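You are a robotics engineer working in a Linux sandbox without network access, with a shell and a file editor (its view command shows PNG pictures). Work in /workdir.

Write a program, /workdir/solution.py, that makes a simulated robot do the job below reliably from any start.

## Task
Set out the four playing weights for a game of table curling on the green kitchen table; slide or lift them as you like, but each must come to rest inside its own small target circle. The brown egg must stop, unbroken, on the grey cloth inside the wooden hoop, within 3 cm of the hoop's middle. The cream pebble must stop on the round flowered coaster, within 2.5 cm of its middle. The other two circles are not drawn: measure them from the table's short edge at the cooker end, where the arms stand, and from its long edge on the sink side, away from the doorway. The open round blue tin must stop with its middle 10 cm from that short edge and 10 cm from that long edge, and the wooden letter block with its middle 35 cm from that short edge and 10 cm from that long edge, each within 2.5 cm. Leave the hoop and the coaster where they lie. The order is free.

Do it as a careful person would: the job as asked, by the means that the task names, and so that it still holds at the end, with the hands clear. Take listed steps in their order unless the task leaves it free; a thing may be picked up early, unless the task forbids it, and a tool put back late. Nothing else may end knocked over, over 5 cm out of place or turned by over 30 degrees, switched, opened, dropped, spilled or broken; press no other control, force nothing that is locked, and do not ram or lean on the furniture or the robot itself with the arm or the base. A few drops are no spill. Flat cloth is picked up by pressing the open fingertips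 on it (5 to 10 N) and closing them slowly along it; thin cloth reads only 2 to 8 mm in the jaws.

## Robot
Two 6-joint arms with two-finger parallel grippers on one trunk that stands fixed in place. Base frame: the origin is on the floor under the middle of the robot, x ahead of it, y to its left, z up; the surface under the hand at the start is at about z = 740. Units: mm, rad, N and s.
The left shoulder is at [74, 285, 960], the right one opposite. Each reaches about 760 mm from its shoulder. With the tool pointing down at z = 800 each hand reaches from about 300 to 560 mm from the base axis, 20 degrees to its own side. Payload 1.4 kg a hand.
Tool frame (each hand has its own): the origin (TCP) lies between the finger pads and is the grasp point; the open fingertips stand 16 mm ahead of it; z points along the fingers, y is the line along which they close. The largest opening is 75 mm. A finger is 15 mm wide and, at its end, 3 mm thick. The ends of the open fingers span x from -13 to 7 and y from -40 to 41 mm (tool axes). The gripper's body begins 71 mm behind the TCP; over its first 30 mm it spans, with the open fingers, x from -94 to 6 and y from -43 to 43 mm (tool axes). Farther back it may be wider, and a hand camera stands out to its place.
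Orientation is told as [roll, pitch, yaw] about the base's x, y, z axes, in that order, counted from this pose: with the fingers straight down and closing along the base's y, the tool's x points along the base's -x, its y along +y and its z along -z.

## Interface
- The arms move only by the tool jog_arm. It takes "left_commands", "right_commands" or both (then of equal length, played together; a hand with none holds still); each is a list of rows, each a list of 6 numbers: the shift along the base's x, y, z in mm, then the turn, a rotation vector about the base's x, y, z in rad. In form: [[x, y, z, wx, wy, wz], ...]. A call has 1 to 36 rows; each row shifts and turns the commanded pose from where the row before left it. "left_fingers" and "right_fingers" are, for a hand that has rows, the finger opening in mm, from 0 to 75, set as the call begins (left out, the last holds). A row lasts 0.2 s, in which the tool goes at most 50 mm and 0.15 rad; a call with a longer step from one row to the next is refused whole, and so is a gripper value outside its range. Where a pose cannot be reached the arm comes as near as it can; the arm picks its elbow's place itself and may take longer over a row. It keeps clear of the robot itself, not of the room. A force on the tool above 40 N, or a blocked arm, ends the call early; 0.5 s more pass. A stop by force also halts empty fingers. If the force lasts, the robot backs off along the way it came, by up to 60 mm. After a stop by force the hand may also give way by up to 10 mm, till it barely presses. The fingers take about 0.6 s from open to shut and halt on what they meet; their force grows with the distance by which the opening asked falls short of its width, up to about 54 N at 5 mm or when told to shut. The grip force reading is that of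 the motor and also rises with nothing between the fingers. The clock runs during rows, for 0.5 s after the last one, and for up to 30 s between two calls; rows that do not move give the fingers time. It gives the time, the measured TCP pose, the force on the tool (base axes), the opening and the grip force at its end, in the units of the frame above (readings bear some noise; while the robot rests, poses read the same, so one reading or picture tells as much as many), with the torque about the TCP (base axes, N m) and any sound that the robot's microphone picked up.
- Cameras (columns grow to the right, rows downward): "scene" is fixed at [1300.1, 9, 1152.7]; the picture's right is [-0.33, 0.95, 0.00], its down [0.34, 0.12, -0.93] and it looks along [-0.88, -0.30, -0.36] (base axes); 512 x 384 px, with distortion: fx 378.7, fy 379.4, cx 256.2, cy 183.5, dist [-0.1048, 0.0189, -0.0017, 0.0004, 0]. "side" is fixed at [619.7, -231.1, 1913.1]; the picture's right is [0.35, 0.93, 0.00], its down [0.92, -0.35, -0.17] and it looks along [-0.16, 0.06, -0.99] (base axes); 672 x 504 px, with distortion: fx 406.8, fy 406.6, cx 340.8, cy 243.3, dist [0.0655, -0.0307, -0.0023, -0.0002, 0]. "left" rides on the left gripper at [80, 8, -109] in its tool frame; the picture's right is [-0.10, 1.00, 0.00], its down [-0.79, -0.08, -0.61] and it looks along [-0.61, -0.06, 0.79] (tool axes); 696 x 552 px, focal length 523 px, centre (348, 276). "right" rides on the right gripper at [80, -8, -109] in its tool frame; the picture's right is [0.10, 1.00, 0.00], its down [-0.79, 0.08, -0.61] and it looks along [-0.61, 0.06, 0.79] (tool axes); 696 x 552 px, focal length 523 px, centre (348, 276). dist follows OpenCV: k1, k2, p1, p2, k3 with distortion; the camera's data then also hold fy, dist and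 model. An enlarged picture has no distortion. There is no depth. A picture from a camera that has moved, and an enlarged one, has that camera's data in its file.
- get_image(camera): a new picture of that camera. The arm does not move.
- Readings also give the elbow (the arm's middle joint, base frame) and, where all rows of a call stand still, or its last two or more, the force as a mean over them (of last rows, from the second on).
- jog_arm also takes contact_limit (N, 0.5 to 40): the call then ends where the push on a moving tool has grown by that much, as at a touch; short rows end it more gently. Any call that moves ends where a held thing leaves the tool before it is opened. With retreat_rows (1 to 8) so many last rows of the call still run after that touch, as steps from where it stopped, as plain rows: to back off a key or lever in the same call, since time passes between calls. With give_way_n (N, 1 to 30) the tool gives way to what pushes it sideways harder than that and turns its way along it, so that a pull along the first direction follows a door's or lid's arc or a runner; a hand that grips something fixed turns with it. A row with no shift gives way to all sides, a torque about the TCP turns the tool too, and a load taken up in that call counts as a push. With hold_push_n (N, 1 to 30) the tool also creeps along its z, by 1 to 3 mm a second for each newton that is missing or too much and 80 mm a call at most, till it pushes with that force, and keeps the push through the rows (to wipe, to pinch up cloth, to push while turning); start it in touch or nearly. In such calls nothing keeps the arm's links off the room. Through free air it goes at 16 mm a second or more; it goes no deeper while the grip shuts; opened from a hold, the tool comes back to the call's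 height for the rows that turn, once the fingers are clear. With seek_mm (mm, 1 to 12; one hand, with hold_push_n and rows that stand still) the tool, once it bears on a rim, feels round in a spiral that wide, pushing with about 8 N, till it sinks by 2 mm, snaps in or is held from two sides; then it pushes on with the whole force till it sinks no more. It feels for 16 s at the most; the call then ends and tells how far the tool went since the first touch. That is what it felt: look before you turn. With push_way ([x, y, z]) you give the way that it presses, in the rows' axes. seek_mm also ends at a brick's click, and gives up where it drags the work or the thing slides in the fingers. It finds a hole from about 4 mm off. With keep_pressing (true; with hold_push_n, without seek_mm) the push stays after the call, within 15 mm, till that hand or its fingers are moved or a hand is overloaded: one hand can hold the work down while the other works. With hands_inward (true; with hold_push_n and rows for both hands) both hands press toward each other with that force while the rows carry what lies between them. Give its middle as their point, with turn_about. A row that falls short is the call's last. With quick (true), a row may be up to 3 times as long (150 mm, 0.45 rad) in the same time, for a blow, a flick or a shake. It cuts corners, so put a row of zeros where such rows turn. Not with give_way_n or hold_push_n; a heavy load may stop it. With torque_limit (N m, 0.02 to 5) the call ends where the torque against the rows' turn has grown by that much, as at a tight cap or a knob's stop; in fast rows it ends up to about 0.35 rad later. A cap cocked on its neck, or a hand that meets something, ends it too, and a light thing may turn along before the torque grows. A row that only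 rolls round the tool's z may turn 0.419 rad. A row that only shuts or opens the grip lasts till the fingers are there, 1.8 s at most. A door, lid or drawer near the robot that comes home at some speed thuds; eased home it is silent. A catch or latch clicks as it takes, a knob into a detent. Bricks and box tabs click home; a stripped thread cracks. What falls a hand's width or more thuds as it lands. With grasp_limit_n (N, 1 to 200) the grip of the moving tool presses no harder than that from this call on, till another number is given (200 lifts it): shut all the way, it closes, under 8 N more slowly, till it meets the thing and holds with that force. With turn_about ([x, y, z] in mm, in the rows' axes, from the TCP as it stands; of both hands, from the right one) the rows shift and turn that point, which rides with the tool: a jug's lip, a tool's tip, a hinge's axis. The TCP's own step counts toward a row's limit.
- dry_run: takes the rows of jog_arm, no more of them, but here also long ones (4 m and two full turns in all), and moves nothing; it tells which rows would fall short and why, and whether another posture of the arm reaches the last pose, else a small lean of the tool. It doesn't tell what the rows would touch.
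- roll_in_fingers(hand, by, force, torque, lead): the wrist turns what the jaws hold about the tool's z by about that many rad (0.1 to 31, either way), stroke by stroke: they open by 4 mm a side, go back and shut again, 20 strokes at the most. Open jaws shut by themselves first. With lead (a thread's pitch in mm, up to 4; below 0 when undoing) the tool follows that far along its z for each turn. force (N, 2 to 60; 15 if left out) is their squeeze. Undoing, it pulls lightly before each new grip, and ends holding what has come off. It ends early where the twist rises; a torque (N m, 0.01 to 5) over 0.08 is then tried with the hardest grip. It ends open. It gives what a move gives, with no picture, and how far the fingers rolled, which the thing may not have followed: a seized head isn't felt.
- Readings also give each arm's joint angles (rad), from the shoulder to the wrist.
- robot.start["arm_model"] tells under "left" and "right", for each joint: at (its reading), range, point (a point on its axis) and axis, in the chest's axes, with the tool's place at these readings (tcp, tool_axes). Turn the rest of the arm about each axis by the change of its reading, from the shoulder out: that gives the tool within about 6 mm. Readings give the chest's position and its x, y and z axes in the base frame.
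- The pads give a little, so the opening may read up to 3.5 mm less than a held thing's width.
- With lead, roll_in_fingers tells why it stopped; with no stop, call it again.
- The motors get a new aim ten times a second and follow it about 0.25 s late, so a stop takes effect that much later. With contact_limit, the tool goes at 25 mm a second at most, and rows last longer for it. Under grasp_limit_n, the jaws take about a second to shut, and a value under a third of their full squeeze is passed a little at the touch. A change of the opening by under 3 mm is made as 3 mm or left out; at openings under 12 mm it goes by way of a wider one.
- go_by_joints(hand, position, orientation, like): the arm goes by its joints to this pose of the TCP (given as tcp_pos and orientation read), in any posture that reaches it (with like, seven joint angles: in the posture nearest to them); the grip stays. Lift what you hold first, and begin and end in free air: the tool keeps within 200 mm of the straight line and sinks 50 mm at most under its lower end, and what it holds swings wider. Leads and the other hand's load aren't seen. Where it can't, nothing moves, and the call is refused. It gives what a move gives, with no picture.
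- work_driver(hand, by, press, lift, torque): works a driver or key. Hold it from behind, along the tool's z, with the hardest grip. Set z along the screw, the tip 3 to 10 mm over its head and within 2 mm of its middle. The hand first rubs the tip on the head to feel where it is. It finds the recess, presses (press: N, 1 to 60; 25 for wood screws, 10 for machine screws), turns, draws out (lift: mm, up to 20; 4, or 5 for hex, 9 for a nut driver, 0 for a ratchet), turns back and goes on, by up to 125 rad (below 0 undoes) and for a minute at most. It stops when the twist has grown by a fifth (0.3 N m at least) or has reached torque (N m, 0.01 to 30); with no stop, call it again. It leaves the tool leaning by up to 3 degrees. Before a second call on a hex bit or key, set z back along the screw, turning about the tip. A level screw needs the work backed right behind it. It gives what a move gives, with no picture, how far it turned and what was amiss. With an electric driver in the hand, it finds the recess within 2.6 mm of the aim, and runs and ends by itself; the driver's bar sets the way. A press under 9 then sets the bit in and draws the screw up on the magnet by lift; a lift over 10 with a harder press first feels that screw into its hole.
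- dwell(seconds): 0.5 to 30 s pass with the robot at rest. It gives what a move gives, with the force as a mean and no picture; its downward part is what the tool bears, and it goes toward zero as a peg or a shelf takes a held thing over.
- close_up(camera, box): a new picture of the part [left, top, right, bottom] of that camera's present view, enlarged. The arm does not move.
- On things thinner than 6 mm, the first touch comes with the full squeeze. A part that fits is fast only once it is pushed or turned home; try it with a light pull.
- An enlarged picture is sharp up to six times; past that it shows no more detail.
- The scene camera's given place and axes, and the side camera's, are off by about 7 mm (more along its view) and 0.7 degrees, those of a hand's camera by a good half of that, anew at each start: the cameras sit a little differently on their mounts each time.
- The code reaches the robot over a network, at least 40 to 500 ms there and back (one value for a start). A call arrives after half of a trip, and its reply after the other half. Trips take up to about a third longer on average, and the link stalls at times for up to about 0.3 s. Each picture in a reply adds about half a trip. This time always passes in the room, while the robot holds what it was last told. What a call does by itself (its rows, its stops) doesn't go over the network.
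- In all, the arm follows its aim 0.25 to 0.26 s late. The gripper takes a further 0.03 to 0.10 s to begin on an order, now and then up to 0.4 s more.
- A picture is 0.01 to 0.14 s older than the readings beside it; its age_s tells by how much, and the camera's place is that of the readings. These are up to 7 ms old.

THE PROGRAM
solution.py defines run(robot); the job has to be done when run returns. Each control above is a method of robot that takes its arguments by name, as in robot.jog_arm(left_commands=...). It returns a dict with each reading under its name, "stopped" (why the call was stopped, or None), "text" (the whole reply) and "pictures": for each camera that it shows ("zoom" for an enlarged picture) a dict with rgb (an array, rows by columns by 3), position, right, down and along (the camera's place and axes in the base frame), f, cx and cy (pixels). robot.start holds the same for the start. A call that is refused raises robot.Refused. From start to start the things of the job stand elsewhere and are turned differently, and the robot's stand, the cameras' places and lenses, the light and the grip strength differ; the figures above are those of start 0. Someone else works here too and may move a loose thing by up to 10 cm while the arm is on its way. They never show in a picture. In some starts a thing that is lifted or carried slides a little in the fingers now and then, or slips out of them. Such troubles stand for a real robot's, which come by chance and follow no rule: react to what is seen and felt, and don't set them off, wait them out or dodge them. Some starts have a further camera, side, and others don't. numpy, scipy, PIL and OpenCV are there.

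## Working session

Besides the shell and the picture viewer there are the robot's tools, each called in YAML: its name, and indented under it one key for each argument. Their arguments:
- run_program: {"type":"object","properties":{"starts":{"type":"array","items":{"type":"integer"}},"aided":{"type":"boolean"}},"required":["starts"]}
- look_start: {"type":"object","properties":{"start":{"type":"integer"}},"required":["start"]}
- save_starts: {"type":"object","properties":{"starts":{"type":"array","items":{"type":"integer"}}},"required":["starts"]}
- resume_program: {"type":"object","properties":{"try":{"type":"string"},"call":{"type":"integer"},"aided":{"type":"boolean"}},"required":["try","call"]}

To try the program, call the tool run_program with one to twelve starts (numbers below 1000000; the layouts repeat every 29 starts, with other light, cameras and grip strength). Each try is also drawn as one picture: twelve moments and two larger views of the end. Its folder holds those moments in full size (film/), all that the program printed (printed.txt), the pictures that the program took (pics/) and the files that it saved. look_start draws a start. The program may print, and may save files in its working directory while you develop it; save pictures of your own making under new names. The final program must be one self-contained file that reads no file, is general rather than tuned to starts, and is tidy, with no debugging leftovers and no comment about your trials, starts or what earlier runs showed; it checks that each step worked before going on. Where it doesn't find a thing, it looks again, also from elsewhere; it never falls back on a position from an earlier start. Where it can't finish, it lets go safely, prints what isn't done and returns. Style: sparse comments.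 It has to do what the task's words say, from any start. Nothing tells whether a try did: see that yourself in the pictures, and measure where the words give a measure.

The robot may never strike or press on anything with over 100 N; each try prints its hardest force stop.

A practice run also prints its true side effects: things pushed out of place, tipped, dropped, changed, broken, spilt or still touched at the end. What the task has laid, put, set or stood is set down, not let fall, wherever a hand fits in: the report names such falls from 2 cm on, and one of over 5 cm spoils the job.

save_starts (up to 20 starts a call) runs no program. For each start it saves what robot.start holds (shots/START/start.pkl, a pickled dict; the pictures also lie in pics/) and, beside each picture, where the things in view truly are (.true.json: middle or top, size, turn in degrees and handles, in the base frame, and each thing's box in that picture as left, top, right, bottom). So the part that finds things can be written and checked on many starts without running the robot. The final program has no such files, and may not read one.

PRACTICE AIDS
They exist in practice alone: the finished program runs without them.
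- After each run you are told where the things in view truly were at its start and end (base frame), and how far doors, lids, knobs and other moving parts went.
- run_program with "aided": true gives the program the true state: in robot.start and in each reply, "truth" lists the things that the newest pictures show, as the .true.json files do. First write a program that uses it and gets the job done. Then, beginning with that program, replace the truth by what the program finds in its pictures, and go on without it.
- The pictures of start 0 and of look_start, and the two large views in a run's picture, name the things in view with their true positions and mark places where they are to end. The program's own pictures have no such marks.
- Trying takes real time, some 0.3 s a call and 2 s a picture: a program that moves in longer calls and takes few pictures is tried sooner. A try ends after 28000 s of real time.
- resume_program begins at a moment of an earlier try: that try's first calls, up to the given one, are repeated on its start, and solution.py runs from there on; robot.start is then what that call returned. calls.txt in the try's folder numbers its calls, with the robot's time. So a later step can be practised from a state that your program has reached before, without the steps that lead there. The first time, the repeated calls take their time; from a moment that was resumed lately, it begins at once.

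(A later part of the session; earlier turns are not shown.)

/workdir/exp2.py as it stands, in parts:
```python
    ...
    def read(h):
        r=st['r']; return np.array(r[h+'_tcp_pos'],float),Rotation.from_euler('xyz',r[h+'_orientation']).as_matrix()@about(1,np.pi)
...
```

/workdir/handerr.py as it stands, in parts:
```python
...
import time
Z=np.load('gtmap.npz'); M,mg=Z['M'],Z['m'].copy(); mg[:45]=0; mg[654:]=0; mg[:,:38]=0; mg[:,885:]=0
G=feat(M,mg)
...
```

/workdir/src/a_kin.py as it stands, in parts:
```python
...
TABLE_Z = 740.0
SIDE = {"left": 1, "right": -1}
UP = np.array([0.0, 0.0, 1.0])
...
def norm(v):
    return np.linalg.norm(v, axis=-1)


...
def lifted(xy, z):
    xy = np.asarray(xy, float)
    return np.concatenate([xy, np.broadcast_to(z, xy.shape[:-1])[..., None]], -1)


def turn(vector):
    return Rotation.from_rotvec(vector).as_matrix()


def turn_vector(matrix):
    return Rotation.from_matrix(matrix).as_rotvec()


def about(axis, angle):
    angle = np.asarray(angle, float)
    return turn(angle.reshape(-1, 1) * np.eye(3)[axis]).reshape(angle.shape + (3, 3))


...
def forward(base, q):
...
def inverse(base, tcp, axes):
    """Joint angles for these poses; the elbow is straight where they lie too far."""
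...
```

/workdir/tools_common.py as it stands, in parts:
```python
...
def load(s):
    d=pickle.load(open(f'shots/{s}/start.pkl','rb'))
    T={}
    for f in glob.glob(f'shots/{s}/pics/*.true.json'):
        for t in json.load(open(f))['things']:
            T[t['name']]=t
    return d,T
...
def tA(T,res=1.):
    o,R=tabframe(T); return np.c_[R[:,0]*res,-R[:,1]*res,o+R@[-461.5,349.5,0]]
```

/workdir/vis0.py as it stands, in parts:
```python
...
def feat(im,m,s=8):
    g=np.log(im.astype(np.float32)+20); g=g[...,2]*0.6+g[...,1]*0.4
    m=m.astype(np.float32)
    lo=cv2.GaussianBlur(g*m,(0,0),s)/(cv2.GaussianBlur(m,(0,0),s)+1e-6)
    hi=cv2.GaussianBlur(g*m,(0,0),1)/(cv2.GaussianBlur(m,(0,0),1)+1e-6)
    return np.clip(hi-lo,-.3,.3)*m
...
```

run_program:
  starts: [0,2,3,4,5,7,9,12,13,14,17,18]
  aided: true

```text
start 0: the program ran to its end; ended at 64 s after 35 calls; force stops 0; side effects: none; picture: runs/008_start0/film.png
truly, at the start (base frame, mm): egg middle [317.0, 77.0, 761.0], turned -141.0 degrees; darning hoop middle [243.0, -165.0, 744.0], turned -165.0 degrees; pebble middle [569.0, -185.0, 761.0], turned -45.0 degrees; cork coaster middle [653.0, -347.0, 742.0], turned -23.0 degrees; tin of silver polish middle [371.0, -83.0, 748.0], turned 31.0 degrees; kitchen table top [407.0, -407.0, 740.0], turned -45.0 degrees; alphabet block middle [470.0, -278.0, 758.0], turned -171.0 degrees; mug middle [454.0, -564.0, 787.0], turned -45.0 degrees
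truly, at the end (base frame, mm): egg middle [317.0, 77.0, 761.0], turned -141.0 degrees; darning hoop middle [243.0, -165.0, 744.0], turned -165.0 degrees; pebble middle [569.0, -185.0, 761.0], turned -45.0 degrees; cork coaster middle [653.0, -347.0, 742.0], turned -23.0 degrees; tin of silver polish middle [371.0, -83.0, 748.0], turned 31.0 degrees; kitchen table top [407.0, -407.0, 740.0], turned -45.0 degrees; alphabet block middle [470.0, -278.0, 758.0], turned -171.0 degrees; mug middle [454.0, -564.0, 787.0], turned -45.0 degrees
mid [ 406.67851501 -259.09952607] [ 46. 135.] [438.    361.132]

start 2: the program ran to its end; ended at 57 s after 35 calls; force stops 0; side effects: none; picture: runs/008_start2/film.png
truly, at the start (base frame, mm): egg middle [252.0, -15.0, 761.0], turned 172.0 degrees; darning hoop middle [302.0, -147.0, 744.0], turned -128.0 degrees; pebble middle [634.0, 128.0, 761.0], turned 0.0 degrees; cork coaster middle [674.0, -154.0, 742.0], turned 77.0 degrees; tin of silver polish middle [420.0, -2.0, 748.0], turned -81.0 degrees; kitchen table top [625.0, -150.0, 740.0], turned 0.0 degrees; alphabet block middle [542.0, -214.0, 758.0], turned 113.0 degrees
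truly, at the end (base frame, mm): egg middle [252.0, -15.0, 761.0], turned 172.0 degrees; darning hoop middle [302.0, -147.0, 744.0], turned -128.0 degrees; pebble middle [634.0, 128.0, 761.0], turned 0.0 degrees; cork coaster middle [674.0, -154.0, 742.0], turned 77.0 degrees; tin of silver polish middle [420.0, -2.0, 748.0], turned -81.0 degrees; kitchen table top [625.0, -150.0, 740.0], turned 0.0 degrees; alphabet block middle [542.0, -214.0, 758.0], turned 113.0 degrees
mid [ 479.84771574 -213.57505439] [ 48.543 155.   ] [471. 384.]

start 3: the program ran to its end; ended at 62 s after 35 calls; force stops 0; side effects: none; picture: runs/008_start3/film.png
truly, at the start (base frame, mm): egg middle [228.0, -64.0, 761.0], turned -160.0 degrees; darning hoop middle [269.0, -305.0, 744.0], turned 31.0 degrees; pebble middle [624.0, 80.0, 761.0], turned 0.0 degrees; cork coaster middle [578.0, -155.0, 742.0], turned 88.0 degrees; tin of silver polish middle [477.0, -9.0, 748.0], turned 114.0 degrees; kitchen table top [625.0, -200.0, 740.0], turned 0.0 degrees; alphabet block middle [489.0, -98.0, 758.0], turned -21.0 degrees; mug middle [679.0, -340.0, 787.0], turned 0.0 degrees
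truly, at the end (base frame, mm): egg middle [228.0, -64.0, 761.0], turned -160.0 degrees; darning hoop middle [269.0, -305.0, 744.0], turned 31.0 degrees; pebble middle [624.0, 80.0, 761.0], turned 0.0 degrees; cork coaster middle [578.0, -155.0, 742.0], turned 88.0 degrees; tin of silver polish middle [477.0, -9.0, 748.0], turned 114.0 degrees; kitchen table top [625.0, -200.0, 740.0], turned 0.0 degrees; alphabet block middle [489.0, -98.0, 758.0], turned -21.0 degrees
mid [ 480.54340155 -200.23288638] [ 51. 152.] [481.646 384.   ]

start 4: the program ran to its end; ended at 62 s after 33 calls; force stops 0; side effects: none; picture: runs/008_start4/film.png
truly, at the start (base frame, mm): egg middle [432.0, -189.0, 761.0], turned 95.0 degrees; darning hoop middle [286.0, -243.0, 744.0], turned -140.0 degrees; pebble middle [605.0, -24.0, 761.0], turned 0.0 degrees; cork coaster middle [668.0, -223.0, 742.0], turned 48.0 degrees; tin of silver polish middle [429.0, 57.0, 748.0], turned 78.0 degrees; kitchen table top [625.0, -150.0, 740.0], turned 0.0 degrees; alphabet block middle [478.0, -312.0, 758.0], turned 6.0 degrees
truly, at the end (base frame, mm): egg middle [432.0, -189.0, 761.0], turned 95.0 degrees; darning hoop middle [286.0, -243.0, 744.0], turned -140.0 degrees; pebble middle [605.0, -24.0, 761.0], turned 0.0 degrees; cork coaster middle [668.0, -223.0, 742.0], turned 48.0 degrees; tin of silver polish middle [429.0, 57.0, 748.0], turned 78.0 degrees; kitchen table top [625.0, -150.0, 740.0], turned 0.0 degrees; alphabet block middle [478.0, -312.0, 758.0], turned 6.0 degrees
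mid [464.02193784 -29.76599634] [ 29. 146.] [402. 318.]

start 5: the program ran to its end; ended at 56 s after 35 calls; force stops 0; side effects: none; picture: runs/008_start5/film.png
truly, at the start (base frame, mm): egg middle [343.0, 26.0, 761.0], turned 27.0 degrees; darning hoop middle [315.0, -155.0, 744.0], turned -85.0 degrees; pebble middle [737.0, 68.0, 761.0], turned 0.0 degrees; cork coaster middle [675.0, -141.0, 742.0], turned 26.0 degrees; tin of silver polish middle [444.0, 61.0, 748.0], turned -81.0 degrees; kitchen table top [625.0, -200.0, 740.0], turned 0.0 degrees; alphabet block middle [564.0, -54.0, 758.0], turned 36.0 degrees
truly, at the end (base frame, mm): egg middle [343.0, 26.0, 761.0], turned 27.0 degrees; darning hoop middle [315.0, -155.0, 744.0], turned -85.0 degrees; pebble middle [737.0, 68.0, 761.0], turned 0.0 degrees; cork coaster middle [675.0, -141.0, 742.0], turned 26.0 degrees; tin of silver polish middle [444.0, 61.0, 748.0], turned -81.0 degrees; kitchen table top [625.0, -200.0, 740.0], turned 0.0 degrees; alphabet block middle [564.0, -54.0, 758.0], turned 36.0 degrees
mid [ 461.70449488 -148.87405429] [ 0. 97.] [407. 379.]

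start 7: the program ran to its end; ended at 58 s after 35 calls; force stops 0; side effects: none; picture: runs/008_start7/film.png
truly, at the start (base frame, mm): egg middle [215.0, 8.0, 761.0], turned 146.0 degrees; darning hoop middle [270.0, -237.0, 744.0], turned 72.0 degrees; pebble middle [557.0, 29.0, 761.0], turned 0.0 degrees; cork coaster middle [670.0, 60.0, 742.0], turned 103.0 degrees; tin of silver polish middle [446.0, 55.0, 748.0], turned -10.0 degrees; kitchen table top [625.0, -150.0, 740.0], turned 0.0 degrees; alphabet block middle [446.0, -123.0, 758.0], turned -66.0 degrees
truly, at the end (base frame, mm): egg middle [215.0, 8.0, 761.0], turned 146.0 degrees; darning hoop middle [270.0, -237.0, 744.0], turned 72.0 degrees; pebble middle [557.0, 29.0, 761.0], turned 0.0 degrees; cork coaster middle [670.0, 60.0, 742.0], turned 103.0 degrees; tin of silver polish middle [446.0, 55.0, 748.0], turned -10.0 degrees; kitchen table top [625.0, -150.0, 740.0], turned 0.0 degrees; alphabet block middle [446.0, -123.0, 758.0], turned -66.0 degrees
mid [ 426.80102367 -191.14523353] [ 42.064 159.064] [460. 384.]

start 9: the program ran to its end; ended at 55 s after 35 calls; force stops 0; side effects: none; picture: runs/008_start9/film.png
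truly, at the start (base frame, mm): egg middle [416.0, -173.0, 761.0], turned 19.0 degrees; darning hoop middle [600.0, -314.0, 744.0], turned -169.0 degrees; pebble middle [649.0, 121.0, 761.0], turned 45.0 degrees; cork coaster middle [676.0, 249.0, 742.0], turned -152.0 degrees; tin of silver polish middle [429.0, 9.0, 748.0], turned 30.0 degrees; kitchen table top [689.0, 53.0, 740.0], turned 45.0 degrees; alphabet block middle [546.0, 8.0, 758.0], turned 70.0 degrees
truly, at the end (base frame, mm): egg middle [416.0, -173.0, 761.0], turned 19.0 degrees; darning hoop middle [600.0, -314.0, 744.0], turned -169.0 degrees; pebble middle [649.0, 121.0, 761.0], turned 45.0 degrees; cork coaster middle [676.0, 249.0, 742.0], turned -152.0 degrees; tin of silver polish middle [429.0, 9.0, 748.0], turned 30.0 degrees; kitchen table top [689.0, 53.0, 740.0], turned 45.0 degrees; alphabet block middle [546.0, 8.0, 758.0], turned 70.0 degrees
mid [462.42839352  48.52428394] [ 70.    168.447] [508.553 331.553]

start 12: the program ran to its end; ended at 66 s after 35 calls; force stops 0; side effects: none; picture: runs/008_start12/film.png
truly, at the start (base frame, mm): egg middle [375.0, -220.0, 761.0], turned -33.0 degrees; darning hoop middle [533.0, -199.0, 744.0], turned 111.0 degrees; pebble middle [470.0, 152.0, 761.0], turned 90.0 degrees; cork coaster middle [368.0, 216.0, 742.0], turned 139.0 degrees; tin of silver polish middle [347.0, 17.0, 748.0], turned -152.0 degrees; kitchen table top [550.0, 125.0, 740.0], turned 90.0 degrees; alphabet block middle [625.0, 3.0, 758.0], turned 96.0 degrees; apple middle [430.0, 410.0, 781.0], turned 90.0 degrees; cereal bowl middle [430.0, 410.0, 774.0], turned 90.0 degrees
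truly, at the end (base frame, mm): egg middle [375.0, -220.0, 761.0], turned -33.0 degrees; darning hoop middle [533.0, -199.0, 744.0], turned 111.0 degrees; pebble middle [470.0, 152.0, 761.0], turned 90.0 degrees; cork coaster middle [368.0, 216.0, 742.0], turned 139.0 degrees; tin of silver polish middle [347.0, 17.0, 748.0], turned -152.0 degrees; kitchen table top [550.0, 125.0, 740.0], turned 90.0 degrees; alphabet block middle [625.0, 3.0, 758.0], turned 96.0 degrees; apple middle [430.0, 410.0, 781.0], turned 90.0 degrees; cereal bowl middle [430.0, 410.0, 774.0], turned 90.0 degrees
mid [488.55832241  40.19222368] [ 35. 150.] [450. 384.]

start 13: the program ran to its end; ended at 61 s after 33 calls; force stops 0; side effects: none; picture: runs/008_start13/film.png
truly, at the start (base frame, mm): egg middle [351.0, 108.0, 761.0], turned -46.0 degrees; darning hoop middle [321.0, -143.0, 744.0], turned 4.0 degrees; pebble middle [610.0, 13.0, 761.0], turned 0.0 degrees; cork coaster middle [726.0, -43.0, 742.0], turned -166.0 degrees; tin of silver polish middle [463.0, 139.0, 748.0], turned -92.0 degrees; kitchen table top [625.0, -150.0, 740.0], turned 0.0 degrees; alphabet block middle [387.0, 26.0, 758.0], turned 70.0 degrees
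truly, at the end (base frame, mm): egg middle [351.0, 108.0, 761.0], turned -46.0 degrees; darning hoop middle [321.0, -143.0, 744.0], turned 4.0 degrees; pebble middle [610.0, 13.0, 761.0], turned 0.0 degrees; cork coaster middle [726.0, -43.0, 742.0], turned -166.0 degrees; tin of silver polish middle [463.0, 139.0, 748.0], turned -92.0 degrees; kitchen table top [625.0, -150.0, 740.0], turned 0.0 degrees; alphabet block middle [387.0, 26.0, 758.0], turned 70.0 degrees
mid [ 424.88828089 -158.6000912 ] [ 75.677 160.677] [437.323 339.323]

start 14: the program ran to its end; ended at 57 s after 33 calls; force stops 0; side effects: none; picture: runs/008_start14/film.png
truly, at the start (base frame, mm): egg middle [419.0, -192.0, 761.0], turned -113.0 degrees; darning hoop middle [257.0, -300.0, 744.0], turned 9.0 degrees; pebble middle [508.0, -169.0, 761.0], turned 0.0 degrees; cork coaster middle [702.0, -81.0, 742.0], turned 126.0 degrees; tin of silver polish middle [416.0, -75.0, 748.0], turned 53.0 degrees; kitchen table top [625.0, -200.0, 740.0], turned 0.0 degrees; alphabet block middle [502.0, -241.0, 758.0], turned -113.0 degrees
truly, at the end (base frame, mm): egg middle [419.0, -192.0, 761.0], turned -113.0 degrees; darning hoop middle [257.0, -300.0, 744.0], turned 9.0 degrees; pebble middle [508.0, -169.0, 761.0], turned 0.0 degrees; cork coaster middle [702.0, -81.0, 742.0], turned 126.0 degrees; tin of silver polish middle [416.0, -75.0, 748.0], turned 53.0 degrees; kitchen table top [625.0, -200.0, 740.0], turned 0.0 degrees; alphabet block middle [502.0, -241.0, 758.0], turned -113.0 degrees
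mid [ 466.03765511 -140.11553273] [  0. 108.] [345.  353.4]

start 17: the program ran to its end; ended at 68 s after 35 calls; force stops 0; side effects: none; picture: runs/008_start17/film.png
truly, at the start (base frame, mm): egg middle [298.0, 123.0, 761.0], turned 104.0 degrees; darning hoop middle [315.0, -77.0, 744.0], turned 176.0 degrees; pebble middle [728.0, 164.0, 761.0], turned 0.0 degrees; cork coaster middle [647.0, -18.0, 742.0], turned 135.0 degrees; tin of silver polish middle [416.0, 68.0, 748.0], turned 162.0 degrees; kitchen table top [675.0, -100.0, 740.0], turned 0.0 degrees; alphabet block middle [537.0, 37.0, 758.0], turned -172.0 degrees
truly, at the end (base frame, mm): egg middle [298.0, 123.0, 761.0], turned 104.0 degrees; darning hoop middle [315.0, -77.0, 744.0], turned 176.0 degrees; pebble middle [728.0, 164.0, 761.0], turned 0.0 degrees; cork coaster middle [647.0, -18.0, 742.0], turned 135.0 degrees; tin of silver polish middle [416.0, 68.0, 748.0], turned 162.0 degrees; kitchen table top [675.0, -100.0, 740.0], turned 0.0 degrees; alphabet block middle [537.0, 37.0, 758.0], turned -172.0 degrees
mid [ 471.49334946 -146.93470375] [ 46.   167.22] [464.78 384.  ]

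start 18: the program ran to its end; ended at 70 s after 33 calls; force stops 0; side effects: none; picture: runs/008_start18/film.png
truly, at the start (base frame, mm): egg middle [315.0, 18.0, 761.0], turned -59.0 degrees; darning hoop middle [274.0, -325.0, 744.0], turned 31.0 degrees; pebble middle [597.0, -102.0, 761.0], turned 0.0 degrees; cork coaster middle [718.0, -202.0, 742.0], turned 92.0 degrees; tin of silver polish middle [581.0, 61.0, 748.0], turned -89.0 degrees; kitchen table top [625.0, -150.0, 740.0], turned 0.0 degrees; alphabet block middle [501.0, -198.0, 758.0], turned 45.0 degrees
truly, at the end (base frame, mm): egg middle [315.0, 18.0, 761.0], turned -59.0 degrees; darning hoop middle [274.0, -325.0, 744.0], turned 31.0 degrees; pebble middle [597.0, -102.0, 761.0], turned 0.0 degrees; cork coaster middle [718.0, -202.0, 742.0], turned 92.0 degrees; tin of silver polish middle [581.0, 61.0, 748.0], turned -89.0 degrees; kitchen table top [625.0, -150.0, 740.0], turned 0.0 degrees; alphabet block middle [501.0, -198.0, 758.0], turned 45.0 degrees
mid [437.648  -5.6  ] [ 43. 136.] [394. 335.]
```

```bash
cd /workdir; cat > t2.py <<'E'
import pickle,cv2,numpy as np,glob
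fs=sorted(glob.glob('runs/00[78]_start*/log.pkl'))
Z=[];Y=[]
for f in fs:
    st,L=pickle.load(open(f,'rb'))
    for h in ('left','right'):
        P=[p['rgb'] for k,p,*_ in L if k==h]
        Y.append(cv2.resize(P[1],(290,230),interpolation=cv2.INTER_AREA)); cv2.putText(Y[-1],f.split('/')[1][9:]+h[0],(5,20),0,.7,(255,0,255),2)
        Z.append(np.max(P[1:],0)[180:,140:560])
while len(Y)%7: Y.append(Y[0]*0)
cv2.imwrite('pics/a.png',np.vstack([np.hstack(Y[i:i+7]) for i in range(0,len(Y),7)])[...,::-1])
cv2.imwrite('pics/b.png',np.hstack(Z[:4])[...,::-1])
E
python3 t2.py
```

```text
(no output)
```

View /workdir/pics/a.png

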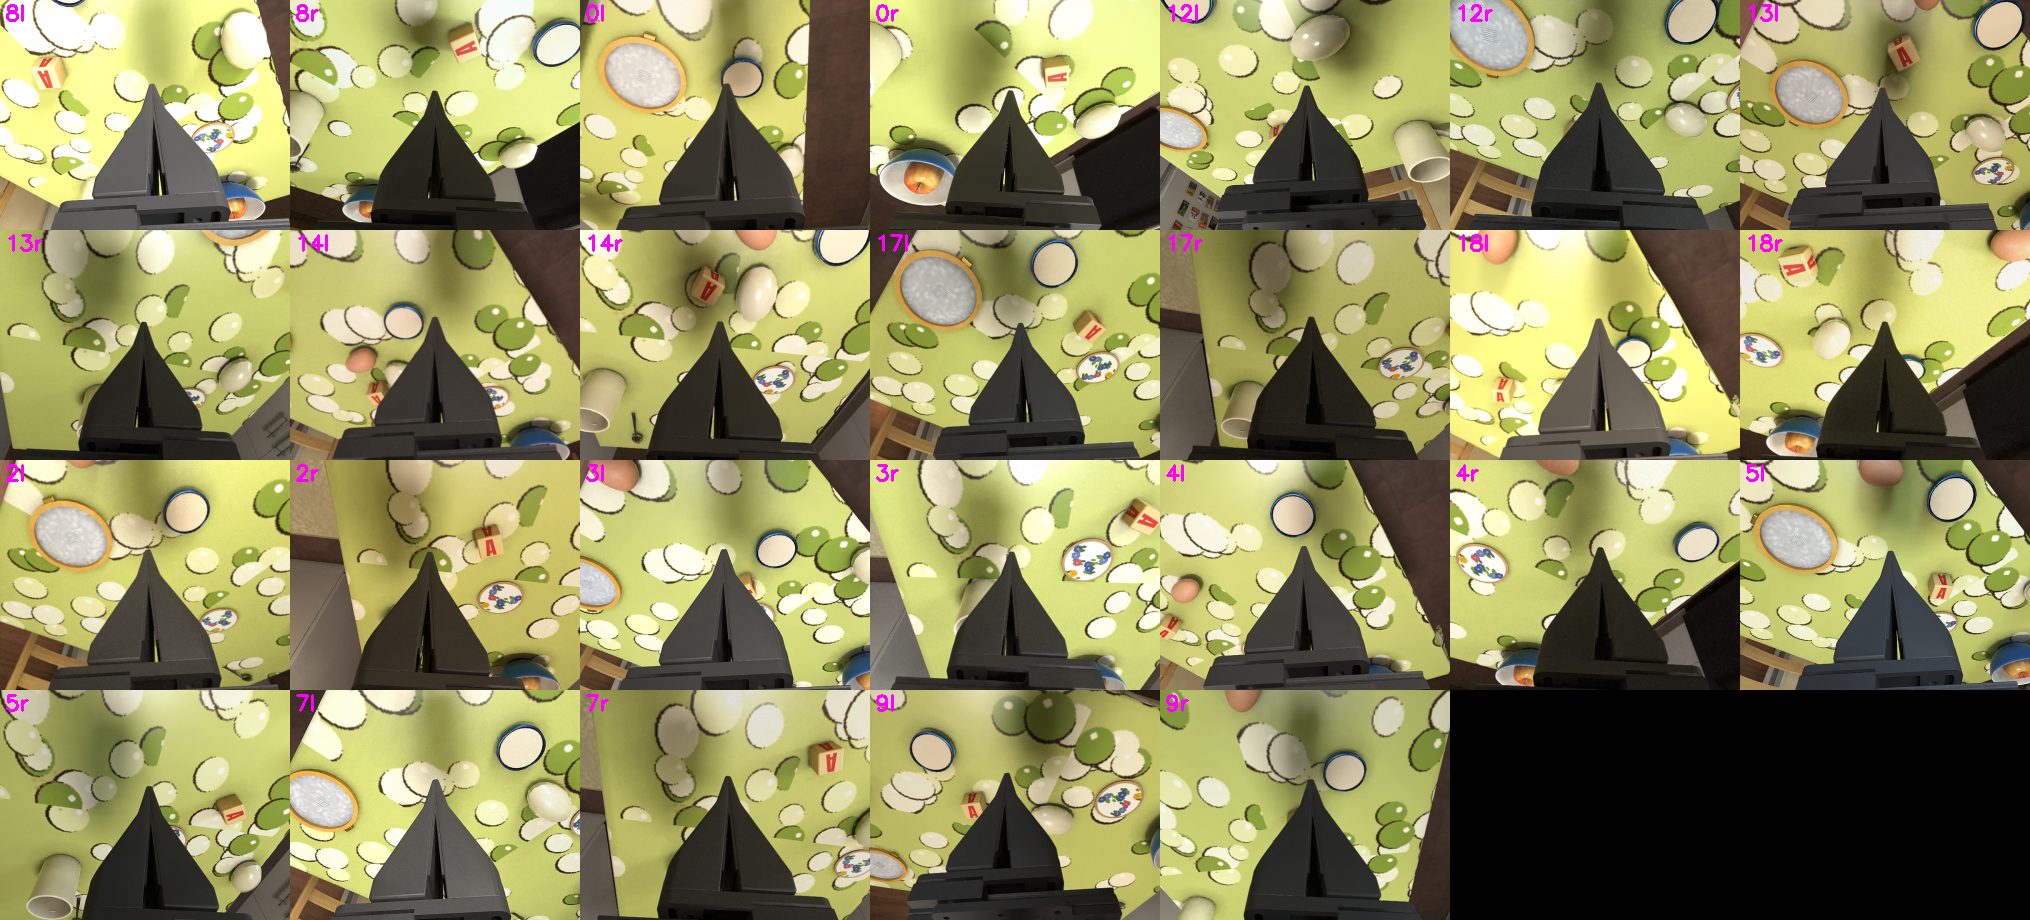

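View /workdir/pics/b.png

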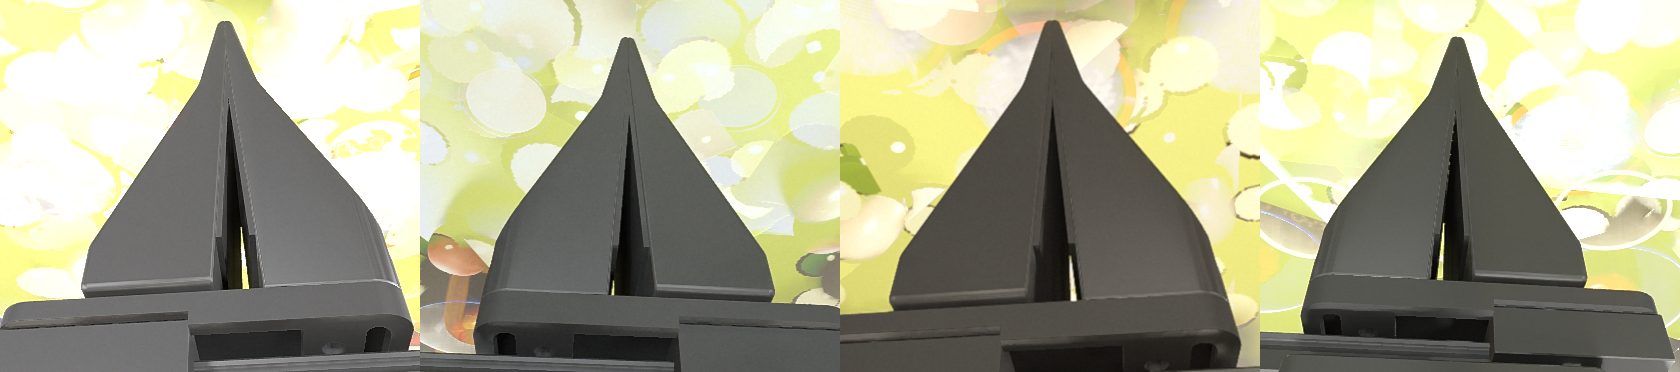

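```bash
cd /workdir; cat > t3.py <<'E'
exec(open('src/a_kin.py').read())
import pickle,glob
np.set_printoptions(precision=2,suppress=True,linewidth=150)
fs=sorted(glob.glob('runs/00[78]_start*/log.pkl'))
D=[];M={'left':[],'right':[]}
for f in fs:
    st,L=pickle.load(open(f,'rb'))
    for h in ('left','right'):
        E=[e for e in L if e[0]==h]
        for k,p,r,_ in E:
            R=Rotation.from_euler('xyz',r[h+'_orientation']).as_matrix()@about(1,np.pi)
            M[h].append(np.r_[R.T@(p['position']-r[h+'_tcp_pos']),(np.array([p['right'],p['down'],p['along']])@R).ravel()])
        g=np.max([e[1]['rgb'][...,1] for e in E[1:]],0).astype(np.float32)
        thr=(np.median(g[300:420,320:380])+np.median(g[150:200,280:420]))/2
        lab,n=ndimage.label(g[:440]<thr); m=lab==np.bincount(lab[330:400,310:390].ravel())[1:].argmax()+1
        rows=np.where(m.any(1))[0]; top=rows[0]
        rr=np.arange(top+6,top+190,4)
        l=m[rr].argmax(1)-.5; r=695.5-m[rr,::-1].argmax(1)
        uv=np.r_[[[np.where(m[top])[0].mean(),top-.5]],np.c_[l,rr],np.c_[r,rr]]
        D.append((h,uv))
for h in M: print(h,np.round(np.mean(M[h],0),4).tolist(),np.std(M[h],0))
def back(h,uv,t):
    m=np.mean(M[h],0); Rc=m[3:].reshape(3,3); o=m[:3]+t
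    d=np.c_[(uv-[347.5,275.5])/523.4,np.ones(len(uv))]@Rc
    return (o+d*((7-o[0])/d[:,:1]))[:,1:]
zs=np.array([-70,-55,-45,-35,-25,-20,-15,0,20.])
def res(x):
    w=x[:len(zs)]; zt=x[len(zs)]; T=x[len(zs)+1:].reshape(-1,3); o=[]
    for (h,uv),t in zip(D,T):
        P=back(h,uv,t); o+=[np.abs(P[1:,0])-np.interp(P[1:,1],zs,w),[3*(P[0,1]-zt)],t/25]
    return np.concatenate(o+[T.mean(0)*3])
o=least_squares(res,np.r_[25,20,15,10,7,5,4,3,1,14,np.zeros(len(D)*3)],loss='soft_l1',f_scale=.2)
print(o.x[:10],np.abs(o.fun).mean()); T=o.x[10:].reshape(-1,3); print(T.T,T.std(0))
E
python3 t3.py
```

```text
left [80.1255, 7.3155, -108.6398, -0.0976, 0.9952, 0.0002, -0.7871, -0.0771, -0.612, -0.6091, -0.0599, 0.7908] [0.4  0.23 0.5  0.   0.   0.   0.   0.   0.   0.   0.   0.  ]
right [80.5147, -7.1583, -109.7862, 0.0976, 0.9952, 0.0002, -0.787, 0.0773, -0.6121, -0.6091, 0.0596, 0.7908] [0.21 0.21 0.19 0.   0.   0.   0.   0.   0.   0.   0.   0.  ]
[22.25 22.88 18.95 14.71 10.54  8.43  6.39  3.71  0.22 12.09] 0.08795783909217483
[[ -5.48  -0.42  -6.82   3.1    2.76  -7.26   3.58   4.13   0.21  -2.59   8.3   -5.27  -3.45   1.28  -0.23  -4.77  -0.89   3.39  -3.04  -4.18   2.23
    0.31  -4.55  -6.71  -1.18  -4.99]
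 [ -5.01  -0.31  -1.83   2.52  -1.02  -1.65   2.18   0.19   0.02   2.81  -3.12  -3.24  -2.63  -0.18  -2.09   3.6    0.56   1.57   0.17  -3.02  -3.62
   -2.89  -0.95  -1.26   5.07  -3.29]
 [  1.78   1.19   3.07  -4.23 -11.04   2.75 -10.11  -4.71  -4.62   6.33  -9.88   3.68   3.88  -0.64  -0.44  10.36  -0.4   -3.24  -0.62   2.8   -2.93
    5.96   6.07   5.92  -8.98   6.91]] [3.98 2.45 5.7 ]
```

```bash
cd /workdir; cat > src/b_view.py <<'E'


# ---------------------------------------------------------------- pictures

FINGER_FACE_X = 7.0
FINGER_Z = np.array([-71.0, -55.0, -15.0, 12.1])
FINGER_THICK = np.array([24.0, 22.9, 6.3, 1.6])
FINGER_BACK_X = np.array([-90.0, -62.0, -24.0, -13.0])


def blur(image, sigma):
    return cv2.GaussianBlur(image, (0, 0), sigma)


def disc(radius):
    size = 2 * int(round(radius)) + 1
    return cv2.getStructuringElement(cv2.MORPH_ELLIPSE, (size, size))


def ramp(value, low, high):
    return np.clip((value - low) / (high - low), 0, 1)


def through(matrix, points):
    """Applies a homography to 2D points."""
    out = points @ matrix[:, :2].T + matrix[:, 2]
    return out[..., :2] / out[..., 2:]


def lens_of(picture):
    fy = picture.get("fy", picture["f"])
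    return np.array([[picture["f"], 0, picture["cx"] - 0.5], [0, fy, picture["cy"] - 0.5], [0, 0, 1]])


def axes_of(picture):
    return Rotation.from_matrix([picture["right"], picture["down"], picture["along"]]).as_matrix()


class Grid:
    """A raster on the table's plane; columns run along x, rows along y."""

    def __init__(self, low, high, step):
        self.low, self.step = np.asarray(low, float), step
        self.size = tuple(int(n) for n in (np.asarray(high) - self.low) // step + 1)
        self.matrix = np.array([[step, 0, self.low[0]], [0, step, self.low[1]], [0, 0, 1]])
        self.xy = self.low + step * np.stack(np.meshgrid(*map(np.arange, self.size)), -1)

    def at(self, raster, points):
        cell = np.rint((points[..., :2] - self.low) / self.step).astype(int)
        return raster[cell[..., 1].clip(0, self.size[1] - 1), cell[..., 0].clip(0, self.size[0] - 1)]


class View:
    """A picture without distortion, with its camera's place and colour layers."""

    def __init__(self, rgb, lens, place, axes, free=None):
        self.rgb, self.lens, self.place, self.axes = rgb, lens, np.array(place, float), axes
        self.free = np.ones(rgb.shape[:2], np.uint8) if free is None else free
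        self.smooth = blur(rgb.astype(np.float32), 0.8)
        red, green, blue = cv2.split(np.log(self.smooth + 12))
        self.light = 0.6 * blue + 0.4 * green
        warm, pale = red - green, blue - green
        likely = (self.free > 0) & (warm < 0.12) & (warm > -0.2) & (pale < -0.3) & (green > 4.6)
        if likely.sum() > 500:
            self.warm, self.pale = warm - np.median(warm[likely]), pale - np.median(pale[likely])
            self.bright = green - np.median(green[likely])
        else:
            self.warm, self.pale, self.bright = warm, pale + 0.6, green - 5.3
        self.blue = blue - red
        self.green = ramp(self.warm, 0.09, 0.05) * ramp(pale, -0.16, -0.26) * ramp(self.bright, -1.2, -0.9)
        self.green *= np.maximum(ramp(self.pale, 0.26, 0.18), ramp(self.warm, -0.0, -0.03))

    def plane(self, z=TABLE_Z):
        """The homography from a level plane to the picture."""
        return self.lens @ self.axes @ np.column_stack([[1, 0, 0], [0, 1, 0], z * UP - self.place])

    def project(self, points):
        seen = (points - self.place) @ (self.lens @ self.axes).T
        return np.where(seen[..., 2:] > 1, seen[..., :2] / np.maximum(seen[..., 2:], 1), -1e3)

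    def sample(self, layer, points):
        """The layer's values at 3D points, and whether they are in free view."""
        pixels = self.project(points).astype(np.float32).reshape(-1, points.shape[-2], 2)
        values = cv2.remap(layer, pixels, None, cv2.INTER_LINEAR, borderMode=cv2.BORDER_REPLICATE)
        seen = cv2.remap(self.free, pixels, None, cv2.INTER_NEAREST) > 0
        return values.reshape(points.shape[:-1] + layer.shape[2:]), seen.reshape(points.shape[:-1])

    def flatten(self, layer, grid, z=TABLE_Z):
        """The layer as seen from above on a level plane, and where it is in free view."""
        matrix = self.plane(z) @ grid.matrix
        values = cv2.warpPerspective(layer, matrix, grid.size, flags=cv2.INTER_LINEAR | cv2.WARP_INVERSE_MAP)
        seen = cv2.warpPerspective(self.free, matrix, grid.size, flags=cv2.INTER_NEAREST | cv2.WARP_INVERSE_MAP)
        ahead = (grid.xy - self.place[:2]) @ self.axes[2, :2] + (z - self.place[2]) * self.axes[2, 2] > 0
        return values, (seen > 0) & ahead

    def coarseness(self, xy):
        """Millimetres of table to a pixel, along the line of sight."""
        ray = lifted(xy, TABLE_Z) - self.place
        return norm(ray) * np.maximum(ray @ self.axes[2], 1) / (self.lens[0, 0] * (self.place[2] - TABLE_Z))

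    def cover(self, points, margin):
        """A mask of the picture that hides the hull of these 3D points."""
        mask = np.zeros_like(self.free)
        pixels = self.project(points)
        pixels = pixels[pixels[:, 0] != -1e3].clip(-2e4, 2e4).astype(np.int32)
        if len(pixels) > 2:
            hull = cv2.convexHull(pixels)
            cv2.fillConvexPoly(mask, hull, 1)
            cv2.polylines(mask, [hull], True, 1, 2 * margin + 1)
        return mask


def fit_mount(pictures, place, axes):
    """The hand camera's true place in the tool frame, from the outline of the shut fingers."""
    brightest = np.max([picture["rgb"][..., 1] for picture in pictures], axis=0).astype(np.float32)
    level = (np.median(brightest[300:420, 320:380]) + np.median(brightest[150:200, 280:420])) / 2
    labels, _ = ndimage.label(brightest[:440] < level)
    fingers = labels == np.bincount(labels[330:400, 310:390].ravel(), minlength=2)[1:].argmax() + 1
    top = fingers.any(1).argmax()
    if not 170 < top < 265:
        return None
    rows = np.arange(top + 6, top + 170, 4)
    left, right = fingers[rows].argmax(1), fingers.shape[1] - fingers[rows, ::-1].argmax(1)
    pixels = np.vstack([[fingers[top].nonzero()[0].mean(), top - 0.5],
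                        np.column_stack([left - 0.5, rows]), np.column_stack([right - 0.5, rows])])
    rays = lifted(pixels, 1) @ np.linalg.inv(lens_of(pictures[0])).T @ axes

    def misfit(eye):
        _, y, z = (eye + rays * (FINGER_FACE_X - eye[0]) / rays[:, :1]).T
        sides = np.abs(y[1:]) - np.interp(z[1:], FINGER_Z, FINGER_THICK)
        return np.r_[sides, 3 * (z[0] - FINGER_Z[-1]), (eye - place) / 25]

    fit = least_squares(misfit, place, loss="soft_l1", f_scale=0.2)
    return fit.x if np.median(np.abs(fit.fun)) < 0.4 else None


# ---------------------------------------------------------------- matching the cloth's pattern

def pattern(view, grid, fine, usable=None):
    """The cloth's pattern in a view, seen from above, and where it is known."""
    light, seen = view.flatten(view.light, grid)
    green = (view.flatten(view.green, grid)[0] > 0.5) & seen
    green = cv2.morphologyEx(green.astype(np.uint8), cv2.MORPH_OPEN, disc(4 / grid.step))
    if usable is None:
        usable = cv2.distanceTransform(1 - green, cv2.DIST_L2, 3) * grid.step < 35
    known = (seen & usable & (view.coarseness(grid.xy) < 7)).astype(np.float32)
    sharp, broad = (blur(light * known, s / grid.step) / (blur(known, s / grid.step) + 1e-6) for s in (fine, 6 * fine))
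    return np.clip(sharp - broad, -0.25, 0.25) * known, known


def match(first, second, grid, half, reach):
    """Pairs of table points at which two patterns look alike."""
    half, reach = int(half / grid.step), int(reach / grid.step)
    (own, own_known), (other, other_known) = first, second
    other, other_known = np.pad(other, reach), np.pad(other_known, reach)
    shared = cv2.blur(own_known * second[1], (2 * half + 1,) * 2, borderType=cv2.BORDER_CONSTANT)
    power = cv2.blur(own * own, (2 * half + 1,) * 2)
    spots = np.argwhere(((shared > 0.5) & (power > 0.045**2))[half:-half:half * 2 // 3, half:-half:half * 2 // 3])
    pairs = []
    for row, column in spots * (half * 2 // 3):
        patch = np.s_[row:row + 2 * half + 1, column:column + 2 * half + 1]
        window = np.s_[row:row + 2 * (half + reach) + 1, column:column + 2 * (half + reach) + 1]
        product, a, b = (cv2.matchTemplate(big, small, cv2.TM_CCORR) for big, small in (
            (other[window], own[patch]), (other[window]**2, own_known[patch]), (other_known[window], own[patch]**2)))
        floor = 0.03**2 * own[patch].size
        score = product / np.sqrt(np.maximum(a, floor) * np.maximum(b, floor))
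        _, best, _, (i, j) = cv2.minMaxLoc(score)
        if best > 0.55 and 0 < min(i, j) and max(i, j) < 2 * reach:
            before = np.array([score[j, i - 1], score[j - 1, i]])
            after = np.array([score[j, i + 1], score[j + 1, i]])
            shift = np.array([i, j]) - reach + 0.5 * (after - before) / (2 * best - before - after + 1e-9)
            spot = grid.xy[row + half, column + half]
            pairs.append([spot, spot + shift * grid.step])
    return np.array(pairs).reshape(-1, 2, 2)


def agreeing(pairs, tolerance, least):
    """The pairs that fit one mild homography, or none if they are too few."""
    if len(pairs) >= least:
        matrix, inliers = cv2.findHomography(pairs[:, 0].copy(), pairs[:, 1].copy(), cv2.RANSAC, tolerance)
        if matrix is not None and inliers.sum() >= max(least, 0.35 * len(pairs)):
            return pairs[inliers[:, 0] > 0]
    return pairs[:0]


def adjust(pose_views, start, links):
    """Finds the camera errors (in standard deviations) at which all matched points meet.

    A link is (view, other view or None for the map, pairs of table points).
    """
    pose_views(start)
    frozen = [(through(a.plane(), pairs[:, 0]), b and np.linalg.inv(b.plane())) for a, b, pairs in links]

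    def misses(errors):
        pose_views(errors)
        out = []
        for (a, b, pairs), (pixels, back) in zip(links, frozen):
            matrix = np.linalg.inv(a.plane())
            out.append(through(back @ b.plane() @ matrix if b else matrix, pixels) - pairs[:, 1])
        return np.vstack(out)

    errors = start
    for scale in (30, 15, 8, 4, 2, 1, 1):
        miss = misses(errors)
        weight = np.repeat(1 / np.sqrt(1 + (norm(miss) / scale)**2), 2) / 1.5
        slope = np.stack([(misses(errors + step) - miss).ravel() / 1e-3 for step in 1e-3 * np.eye(len(errors))], 1)
        slope *= weight[:, None]
        errors = errors - np.linalg.solve(slope.T @ slope + np.eye(len(errors)),
                                          slope.T @ (weight * miss.ravel()) + errors)
    return errors, norm(misses(errors))
E
cat > src/c_arm.py <<'E'


# ---------------------------------------------------------------- the arms

JOINT_SPREAD = np.radians([0.7, 0.7, 0.9, 3.0, 3.0, 3.0])
LOCAL_SPREAD = np.r_[np.full(3, 1.5), np.full(3, 0.005)]
SIGHT_SPREAD = np.r_[np.full(3, 0.7), np.full(3, 0.003)]


class Calibration:
    """Learns how far a hand truly lies from its readings, as a Gaussian process over postures.

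    A posture is the six joint angles and the load in kg; an error is a shift and a turn.
    """

    def __init__(self, base):
        self.base, self.postures, self.errors = base, [], []

    def causes(self, posture):
        q, load = posture[:6], posture[6]
        tcp, axes = forward(self.base, q)
        moved, turned = forward(self.base, q + 1e-4 * np.eye(6))
        jacobian = np.vstack([(moved - tcp).T, turn_vector(turned @ axes.T).T]) / 1e-4
        sag = jacobian * jacobian[2] * load * 4e-5
        shifts = np.vstack([1.5 * np.hstack([axes, np.eye(3)]), np.zeros((3, 6))])
        return np.hstack([jacobian * JOINT_SPREAD, sag, shifts])

    def covariance(self, first, second):
        a, b = (np.vstack([self.causes(posture) for posture in postures]) for postures in (first, second))
        gap = norm((np.array(first)[:, None] - np.array(second)) / [0.5, 0.5, 0.5, 0.5, 0.5, 1.0, 0.3])
        return a @ b.T + np.kron(np.exp(-0.5 * gap**2), np.diag(LOCAL_SPREAD**2))

    def learn(self, postures, errors):
        self.postures += list(postures)
        self.errors += list(errors)
        noise = np.diag(np.tile(SIGHT_SPREAD**2, len(self.postures)))
        self.precision = np.linalg.inv(self.covariance(self.postures, self.postures) + noise)

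    def expect(self, posture):
        """The likely error at a posture, and a square root of its covariance."""
        mean, doubt = np.zeros(6), self.covariance([posture], [posture]) + np.diag(LOCAL_SPREAD**2)
        if self.postures:
            link = self.covariance([posture], self.postures)
            mean = link @ self.precision @ np.concatenate(self.errors)
            doubt -= link @ self.precision @ link.T
        return mean, np.linalg.cholesky(doubt)


class HandView(View):
    """A hand camera's picture, with the fingers masked."""

    def __init__(self, picture, arm):
        self.arm, self.posture = arm, arm.posture()
        self.read_tcp, self.read_axes = arm.read_pose()
        self.lens, self.free = lens_of(picture), np.ones(picture["rgb"].shape[:2], np.uint8)
        self.place, self.axes = arm.eye, arm.eye_axes
        free = self.free.copy()
        free[470:] = 0
        for sign in (-1, 1):
            corners = np.array([[(x, sign * (arm.width() / 2 + y), z) for x in (FINGER_FACE_X, back) for y in (0, thick)]
                                for z, thick, back in zip(FINGER_Z, FINGER_THICK, FINGER_BACK_X)])
            for section in range(len(corners) - 1):
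                free[self.cover(corners[section:section + 2].reshape(-1, 3), arm.mask_margin) > 0] = 0
        super().__init__(picture["rgb"], self.lens, self.place, self.axes, free)
        self.set_error(arm.calibration.expect(self.posture)[0])

    def set_error(self, error):
        self.error = error
        self.tcp, self.tool = self.read_tcp + error[:3], turn(error[3:]) @ self.read_axes
        self.place, self.axes = self.tcp + self.tool @ self.arm.eye, self.arm.eye_axes @ self.tool.T


def align(scene, hand_views):
    """Fits the scene camera and the hand views to each other; returns the hand views that fit."""
    place, axes = scene.place, scene.axes
    groups = [[view for view in hand_views if view.arm.side == side] for side in SIDE]
    groups = [group for group in groups if group]
    roots = [np.linalg.cholesky(group[0].arm.calibration.covariance(*[[view.posture for view in group]] * 2)
                                + np.diag(np.tile(SIGHT_SPREAD**2, len(group)))) for group in groups]

    def pose_views(errors):
        scene.place = place + errors[:3] * [4, 4, 10] @ axes
        scene.axes = axes @ turn(errors[3:6] * 0.008)
        rest = errors[6:]
        for group, root in zip(groups, roots):
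            for view, error in zip(group, (root @ rest[:len(root)]).reshape(-1, 6)):
                view.set_error(error)
            rest = rest[len(root):]

    views, errors = [*hand_views, scene], np.zeros(6 + 6 * len(hand_views))
    for step, half, reach, tolerance in ((3, 48, 75, 7), (2.5, 36, 30, 4), (1.5, 27, 8, 2)):
        grid = Grid((80, -800), (1100, 800), step)
        patterns = [pattern(view, grid, step) for view in views]
        links = [(views[i], views[j], agreeing(match(patterns[i], patterns[j], grid, half, reach), tolerance, 10))
                 for j in range(len(views)) for i in range(j)]
        links = [link for link in links if len(link[2])]
        if not links:
            return []
        errors, misses = adjust(pose_views, errors, links)
    good = np.split(misses < 2, np.cumsum([len(link[2]) for link in links])[:-1])
    return [view for view in hand_views if sum(ok.sum() for link, ok in zip(links, good) if view in link[:2]) >= 20]
E
cat > off.py <<'E'
# offline helpers: rebuild survey views from exp2 logs
import pickle,glob,sys,time
for f in sorted(glob.glob('src/[a-d]_*.py')): exec(open(f).read())
import tools_common as tc
np.set_printoptions(precision=1,suppress=True,linewidth=170)
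class FakeArm:
    def __init__(s,side,E):
        s.side=side; s.base=np.array([60,300.*SIDE[side],960]); s.calibration=Calibration(s.base); s.mask_margin=7
        s.r=E[0][2]; p,R=s.read_pose(); pic=E[0][1]
        s.eye_axes=axes_of(pic)@R; s.eye0=R.T@(pic['position']-p)
        s.eye=fit_mount([e[1] for e in E[1:]],s.eye0,s.eye_axes)
    def read_pose(s): return np.array(s.r[s.side+'_tcp_pos']),Rotation.from_euler('xyz',s.r[s.side+'_orientation']).as_matrix()@about(1,np.pi)
    def posture(s): return np.r_[inverse(s.base,*s.read_pose()),0]
    def width(s): return s.r[s.side+'_grip_width']
def compose(pic,zooms,k=2.5):
    K=lens_of(pic); big=np.array([[k,0,(k-1)/2],[0,k,(k-1)/2],[0,0,1]])@K; size=(int(512*k),int(384*k))
    m=cv2.initUndistortRectifyMap(K,np.array(pic['dist']),None,big,size,cv2.CV_32FC2)[0]
    rgb=cv2.remap(pic['rgb'],m,None,cv2.INTER_LINEAR); free=cv2.remap(np.ones((384,512),np.uint8),m,None,cv2.INTER_NEAREST)
    for z in zooms:
        A=(big@np.linalg.inv(lens_of(z)))[:2]
        cv2.warpAffine(z['rgb'],A,size,rgb,borderMode=cv2.BORDER_TRANSPARENT)
    return View(rgb,big,pic['position'],axes_of(pic),free)
def survey(f):
    st,L=pickle.load(open(f,'rb')); s=int(f.split('start')[1].split('/')[0])
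    sc=compose([e[1] for e in L if e[0]=='scene'][0],[e[1] for e in L if e[0]=='zoom'])
    V=[]
    for h in SIDE:
        E=[e for e in L if e[0]==h]; a=FakeArm(h,E)
        for e in E[1:]:
            a.r=e[2]; V.append(HandView(e[1],a))
    T={}
    for e in L:
        for t in e[3] or []: T[t['name']]=t
    return s,sc,V,T
LOGS=sorted(glob.glob('runs/00[78]_start*/log.pkl'))
E
cat > t4.py <<'E'
exec(open('off.py').read())
import vis0
Z=np.load('gtmap.npz'); M,mg=Z['M'],Z['m'].copy(); mg[:45]=0; mg[654:]=0; mg[:,:38]=0; mg[:,885:]=0
G=vis0.feat(M,mg)
for f in LOGS:
    s,sc,V,T=survey(f); t=time.time(); c0=sc.place
    ok=align(sc,V); dt=time.time()-t
    g=Grid((80,-800),(1100,800),1.); acc=0;w=0
    for v in V+[sc]:
        im,m=v.flatten(v.smooth,g); m=m/v.coarseness(g.xy).clip(.7)**2; acc=acc+im*m[...,None]; w=w+m
    mos=(acc/(w[...,None]+1e-9)).astype(np.uint8)
    A=tc.tA(T); A2=np.r_[A[:2],[[0,0,1]]]; im=cv2.warpPerspective(mos,np.linalg.inv(g.matrix)@A2,(920,700),flags=cv2.INTER_LINEAR|cv2.WARP_INVERSE_MAP)
    cv2.imwrite(f'pics/mos{s}.png',im[...,::-1])
    m=((im.max(2)>0)*mg).astype(np.uint8); m[:,600:]=0
    a,b=vis0.match(vis0.feat(im,m),m,G,mg,30,25,30); H,inl=cv2.estimateAffine2D(b,a,ransacReprojThreshold=2)
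    print(s,len(ok),f'{dt:.1f}s','scene',(sc.place-c0)@sc.axes.T,'scale%',100*(H[0,0]-1).round(4),100*(H[1,1]-1).round(4),'rot',np.degrees([H[1,0],-H[0,1]]),'off',H@[250,250,1]-250,inl.sum(),len(a),'dp',V[0].error[:3],V[5].error[:3])
    pickle.dump(([(v.error) for v in V],sc.place,sc.axes),open(f.replace('log.pkl','ba.pkl'),'wb'))
E
python3 t4.py
```

```text
8 10 17.7s scene [ 0.   2.2 -4.3] scale% -0.65 -0.65 rot [-0.6 -0.5] off [ 8.6 -1.6] 210 226 dp [10.8  0.3 -4.8] [10.5 12.  -1.8]
0 10 13.8s scene [-2.5 -2.5  6.8] scale% 0.22 0.27 rot [-0.1 -0. ] off [-2.2 -1.1] 176 181 dp [ 0.5  1.5 -6.8] [-1.5  1.1  0. ]
12 10 19.0s scene [ 2.3  9.6 -7.5] scale% -0.91 -0.8699999999999999 rot [-0.5 -0.4] off [ 0.6 16.7] 218 229 dp [13.7 -5.3 -4.6] [13.1  8.  -4.1]
13 10 17.0s scene [ 1.7  2.4 -4.3] scale% 0.9199999999999999 0.89 rot [0.1 0.1] off [-6.  -4.6] 229 235 dp [-1.3 20.1 -1.6] [-4.8  3.1 -1.5]
14 10 16.5s scene [-0.3 -1.8 -4. ] scale% 0.06999999999999999 0.03 rot [-0.2 -0.1] off [ 4.5 -0.3] 222 234 dp [ 4.5 -1.  -6.8] [ 3.5  2.9 -1.6]
17 10 16.3s scene [ 0.9  5.4 -7.9] scale% -0.21 -0.27 rot [-0.2 -0.2] off [ 0.2 -1.2] 217 225 dp [ 4.8  0.5 -5.1] [-1.6  1.9  2.2]
18 10 13.5s scene [-0.1  8.5  0.8] scale% 0.89 0.95 rot [-0.3 -0.3] off [-4. -1.] 205 212 dp [-4.3 11.6  5. ] [-2.3  1.7 -0.9]
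2 10 15.5s scene [-2.6 -0.5  0.7] scale% -0.35000000000000003 -0.38 rot [-0.   0.1] off [4.5 3.9] 222 233 dp [  5.1 -15.1  -6.9] [ 2.6 -3.2  0.7]
3 10 14.4s scene [-3.9 -5.3 -0.1] scale% -0.54 -0.58 rot [-0.2 -0.1] off [-5.7  3.8] 224 230 dp [-4.6 -4.7 -7.8] [-4.9 -1.3 -4.3]
4 10 16.7s scene [ 1.5  0.8 -1.5] scale% 0.22 0.16999999999999998 rot [-0.2 -0.1] off [ 3.2 -1.1] 227 230 dp [ 1.   5.9 -0.1] [ 4.4  4.4 -3.2]
5 10 17.0s scene [-2.8 -0.5 18.4] scale% -0.27 -0.27 rot [0.2 0.3] off [-1.2  3.1] 216 222 dp [ -1.8 -12.4  -4.4] [-1.2 -6.  -4.3]
7 10 14.1s scene [-3.5 -7.   9.6] scale% -0.61 -0.67 rot [-0.5 -0.5] off [-13.4   6. ] 214 222 dp [-12.5   3.8  -6.2] [-12.1  -4.7  -2. ]Traceback (most recent call last):
  File "/workdir/t4.py", line 6, in <module>
    s,sc,V,T=survey(f); t=time.time(); c0=sc.place
             ~~~~~~^^^
  File "<string>", line 30, in survey
  File "<string>", line 63, in __init__
  File "<string>", line 104, in cover
  File "<string>", line 78, in project
TypeError: unsupported operand type(s) for -: 'float' and 'NoneType'
```

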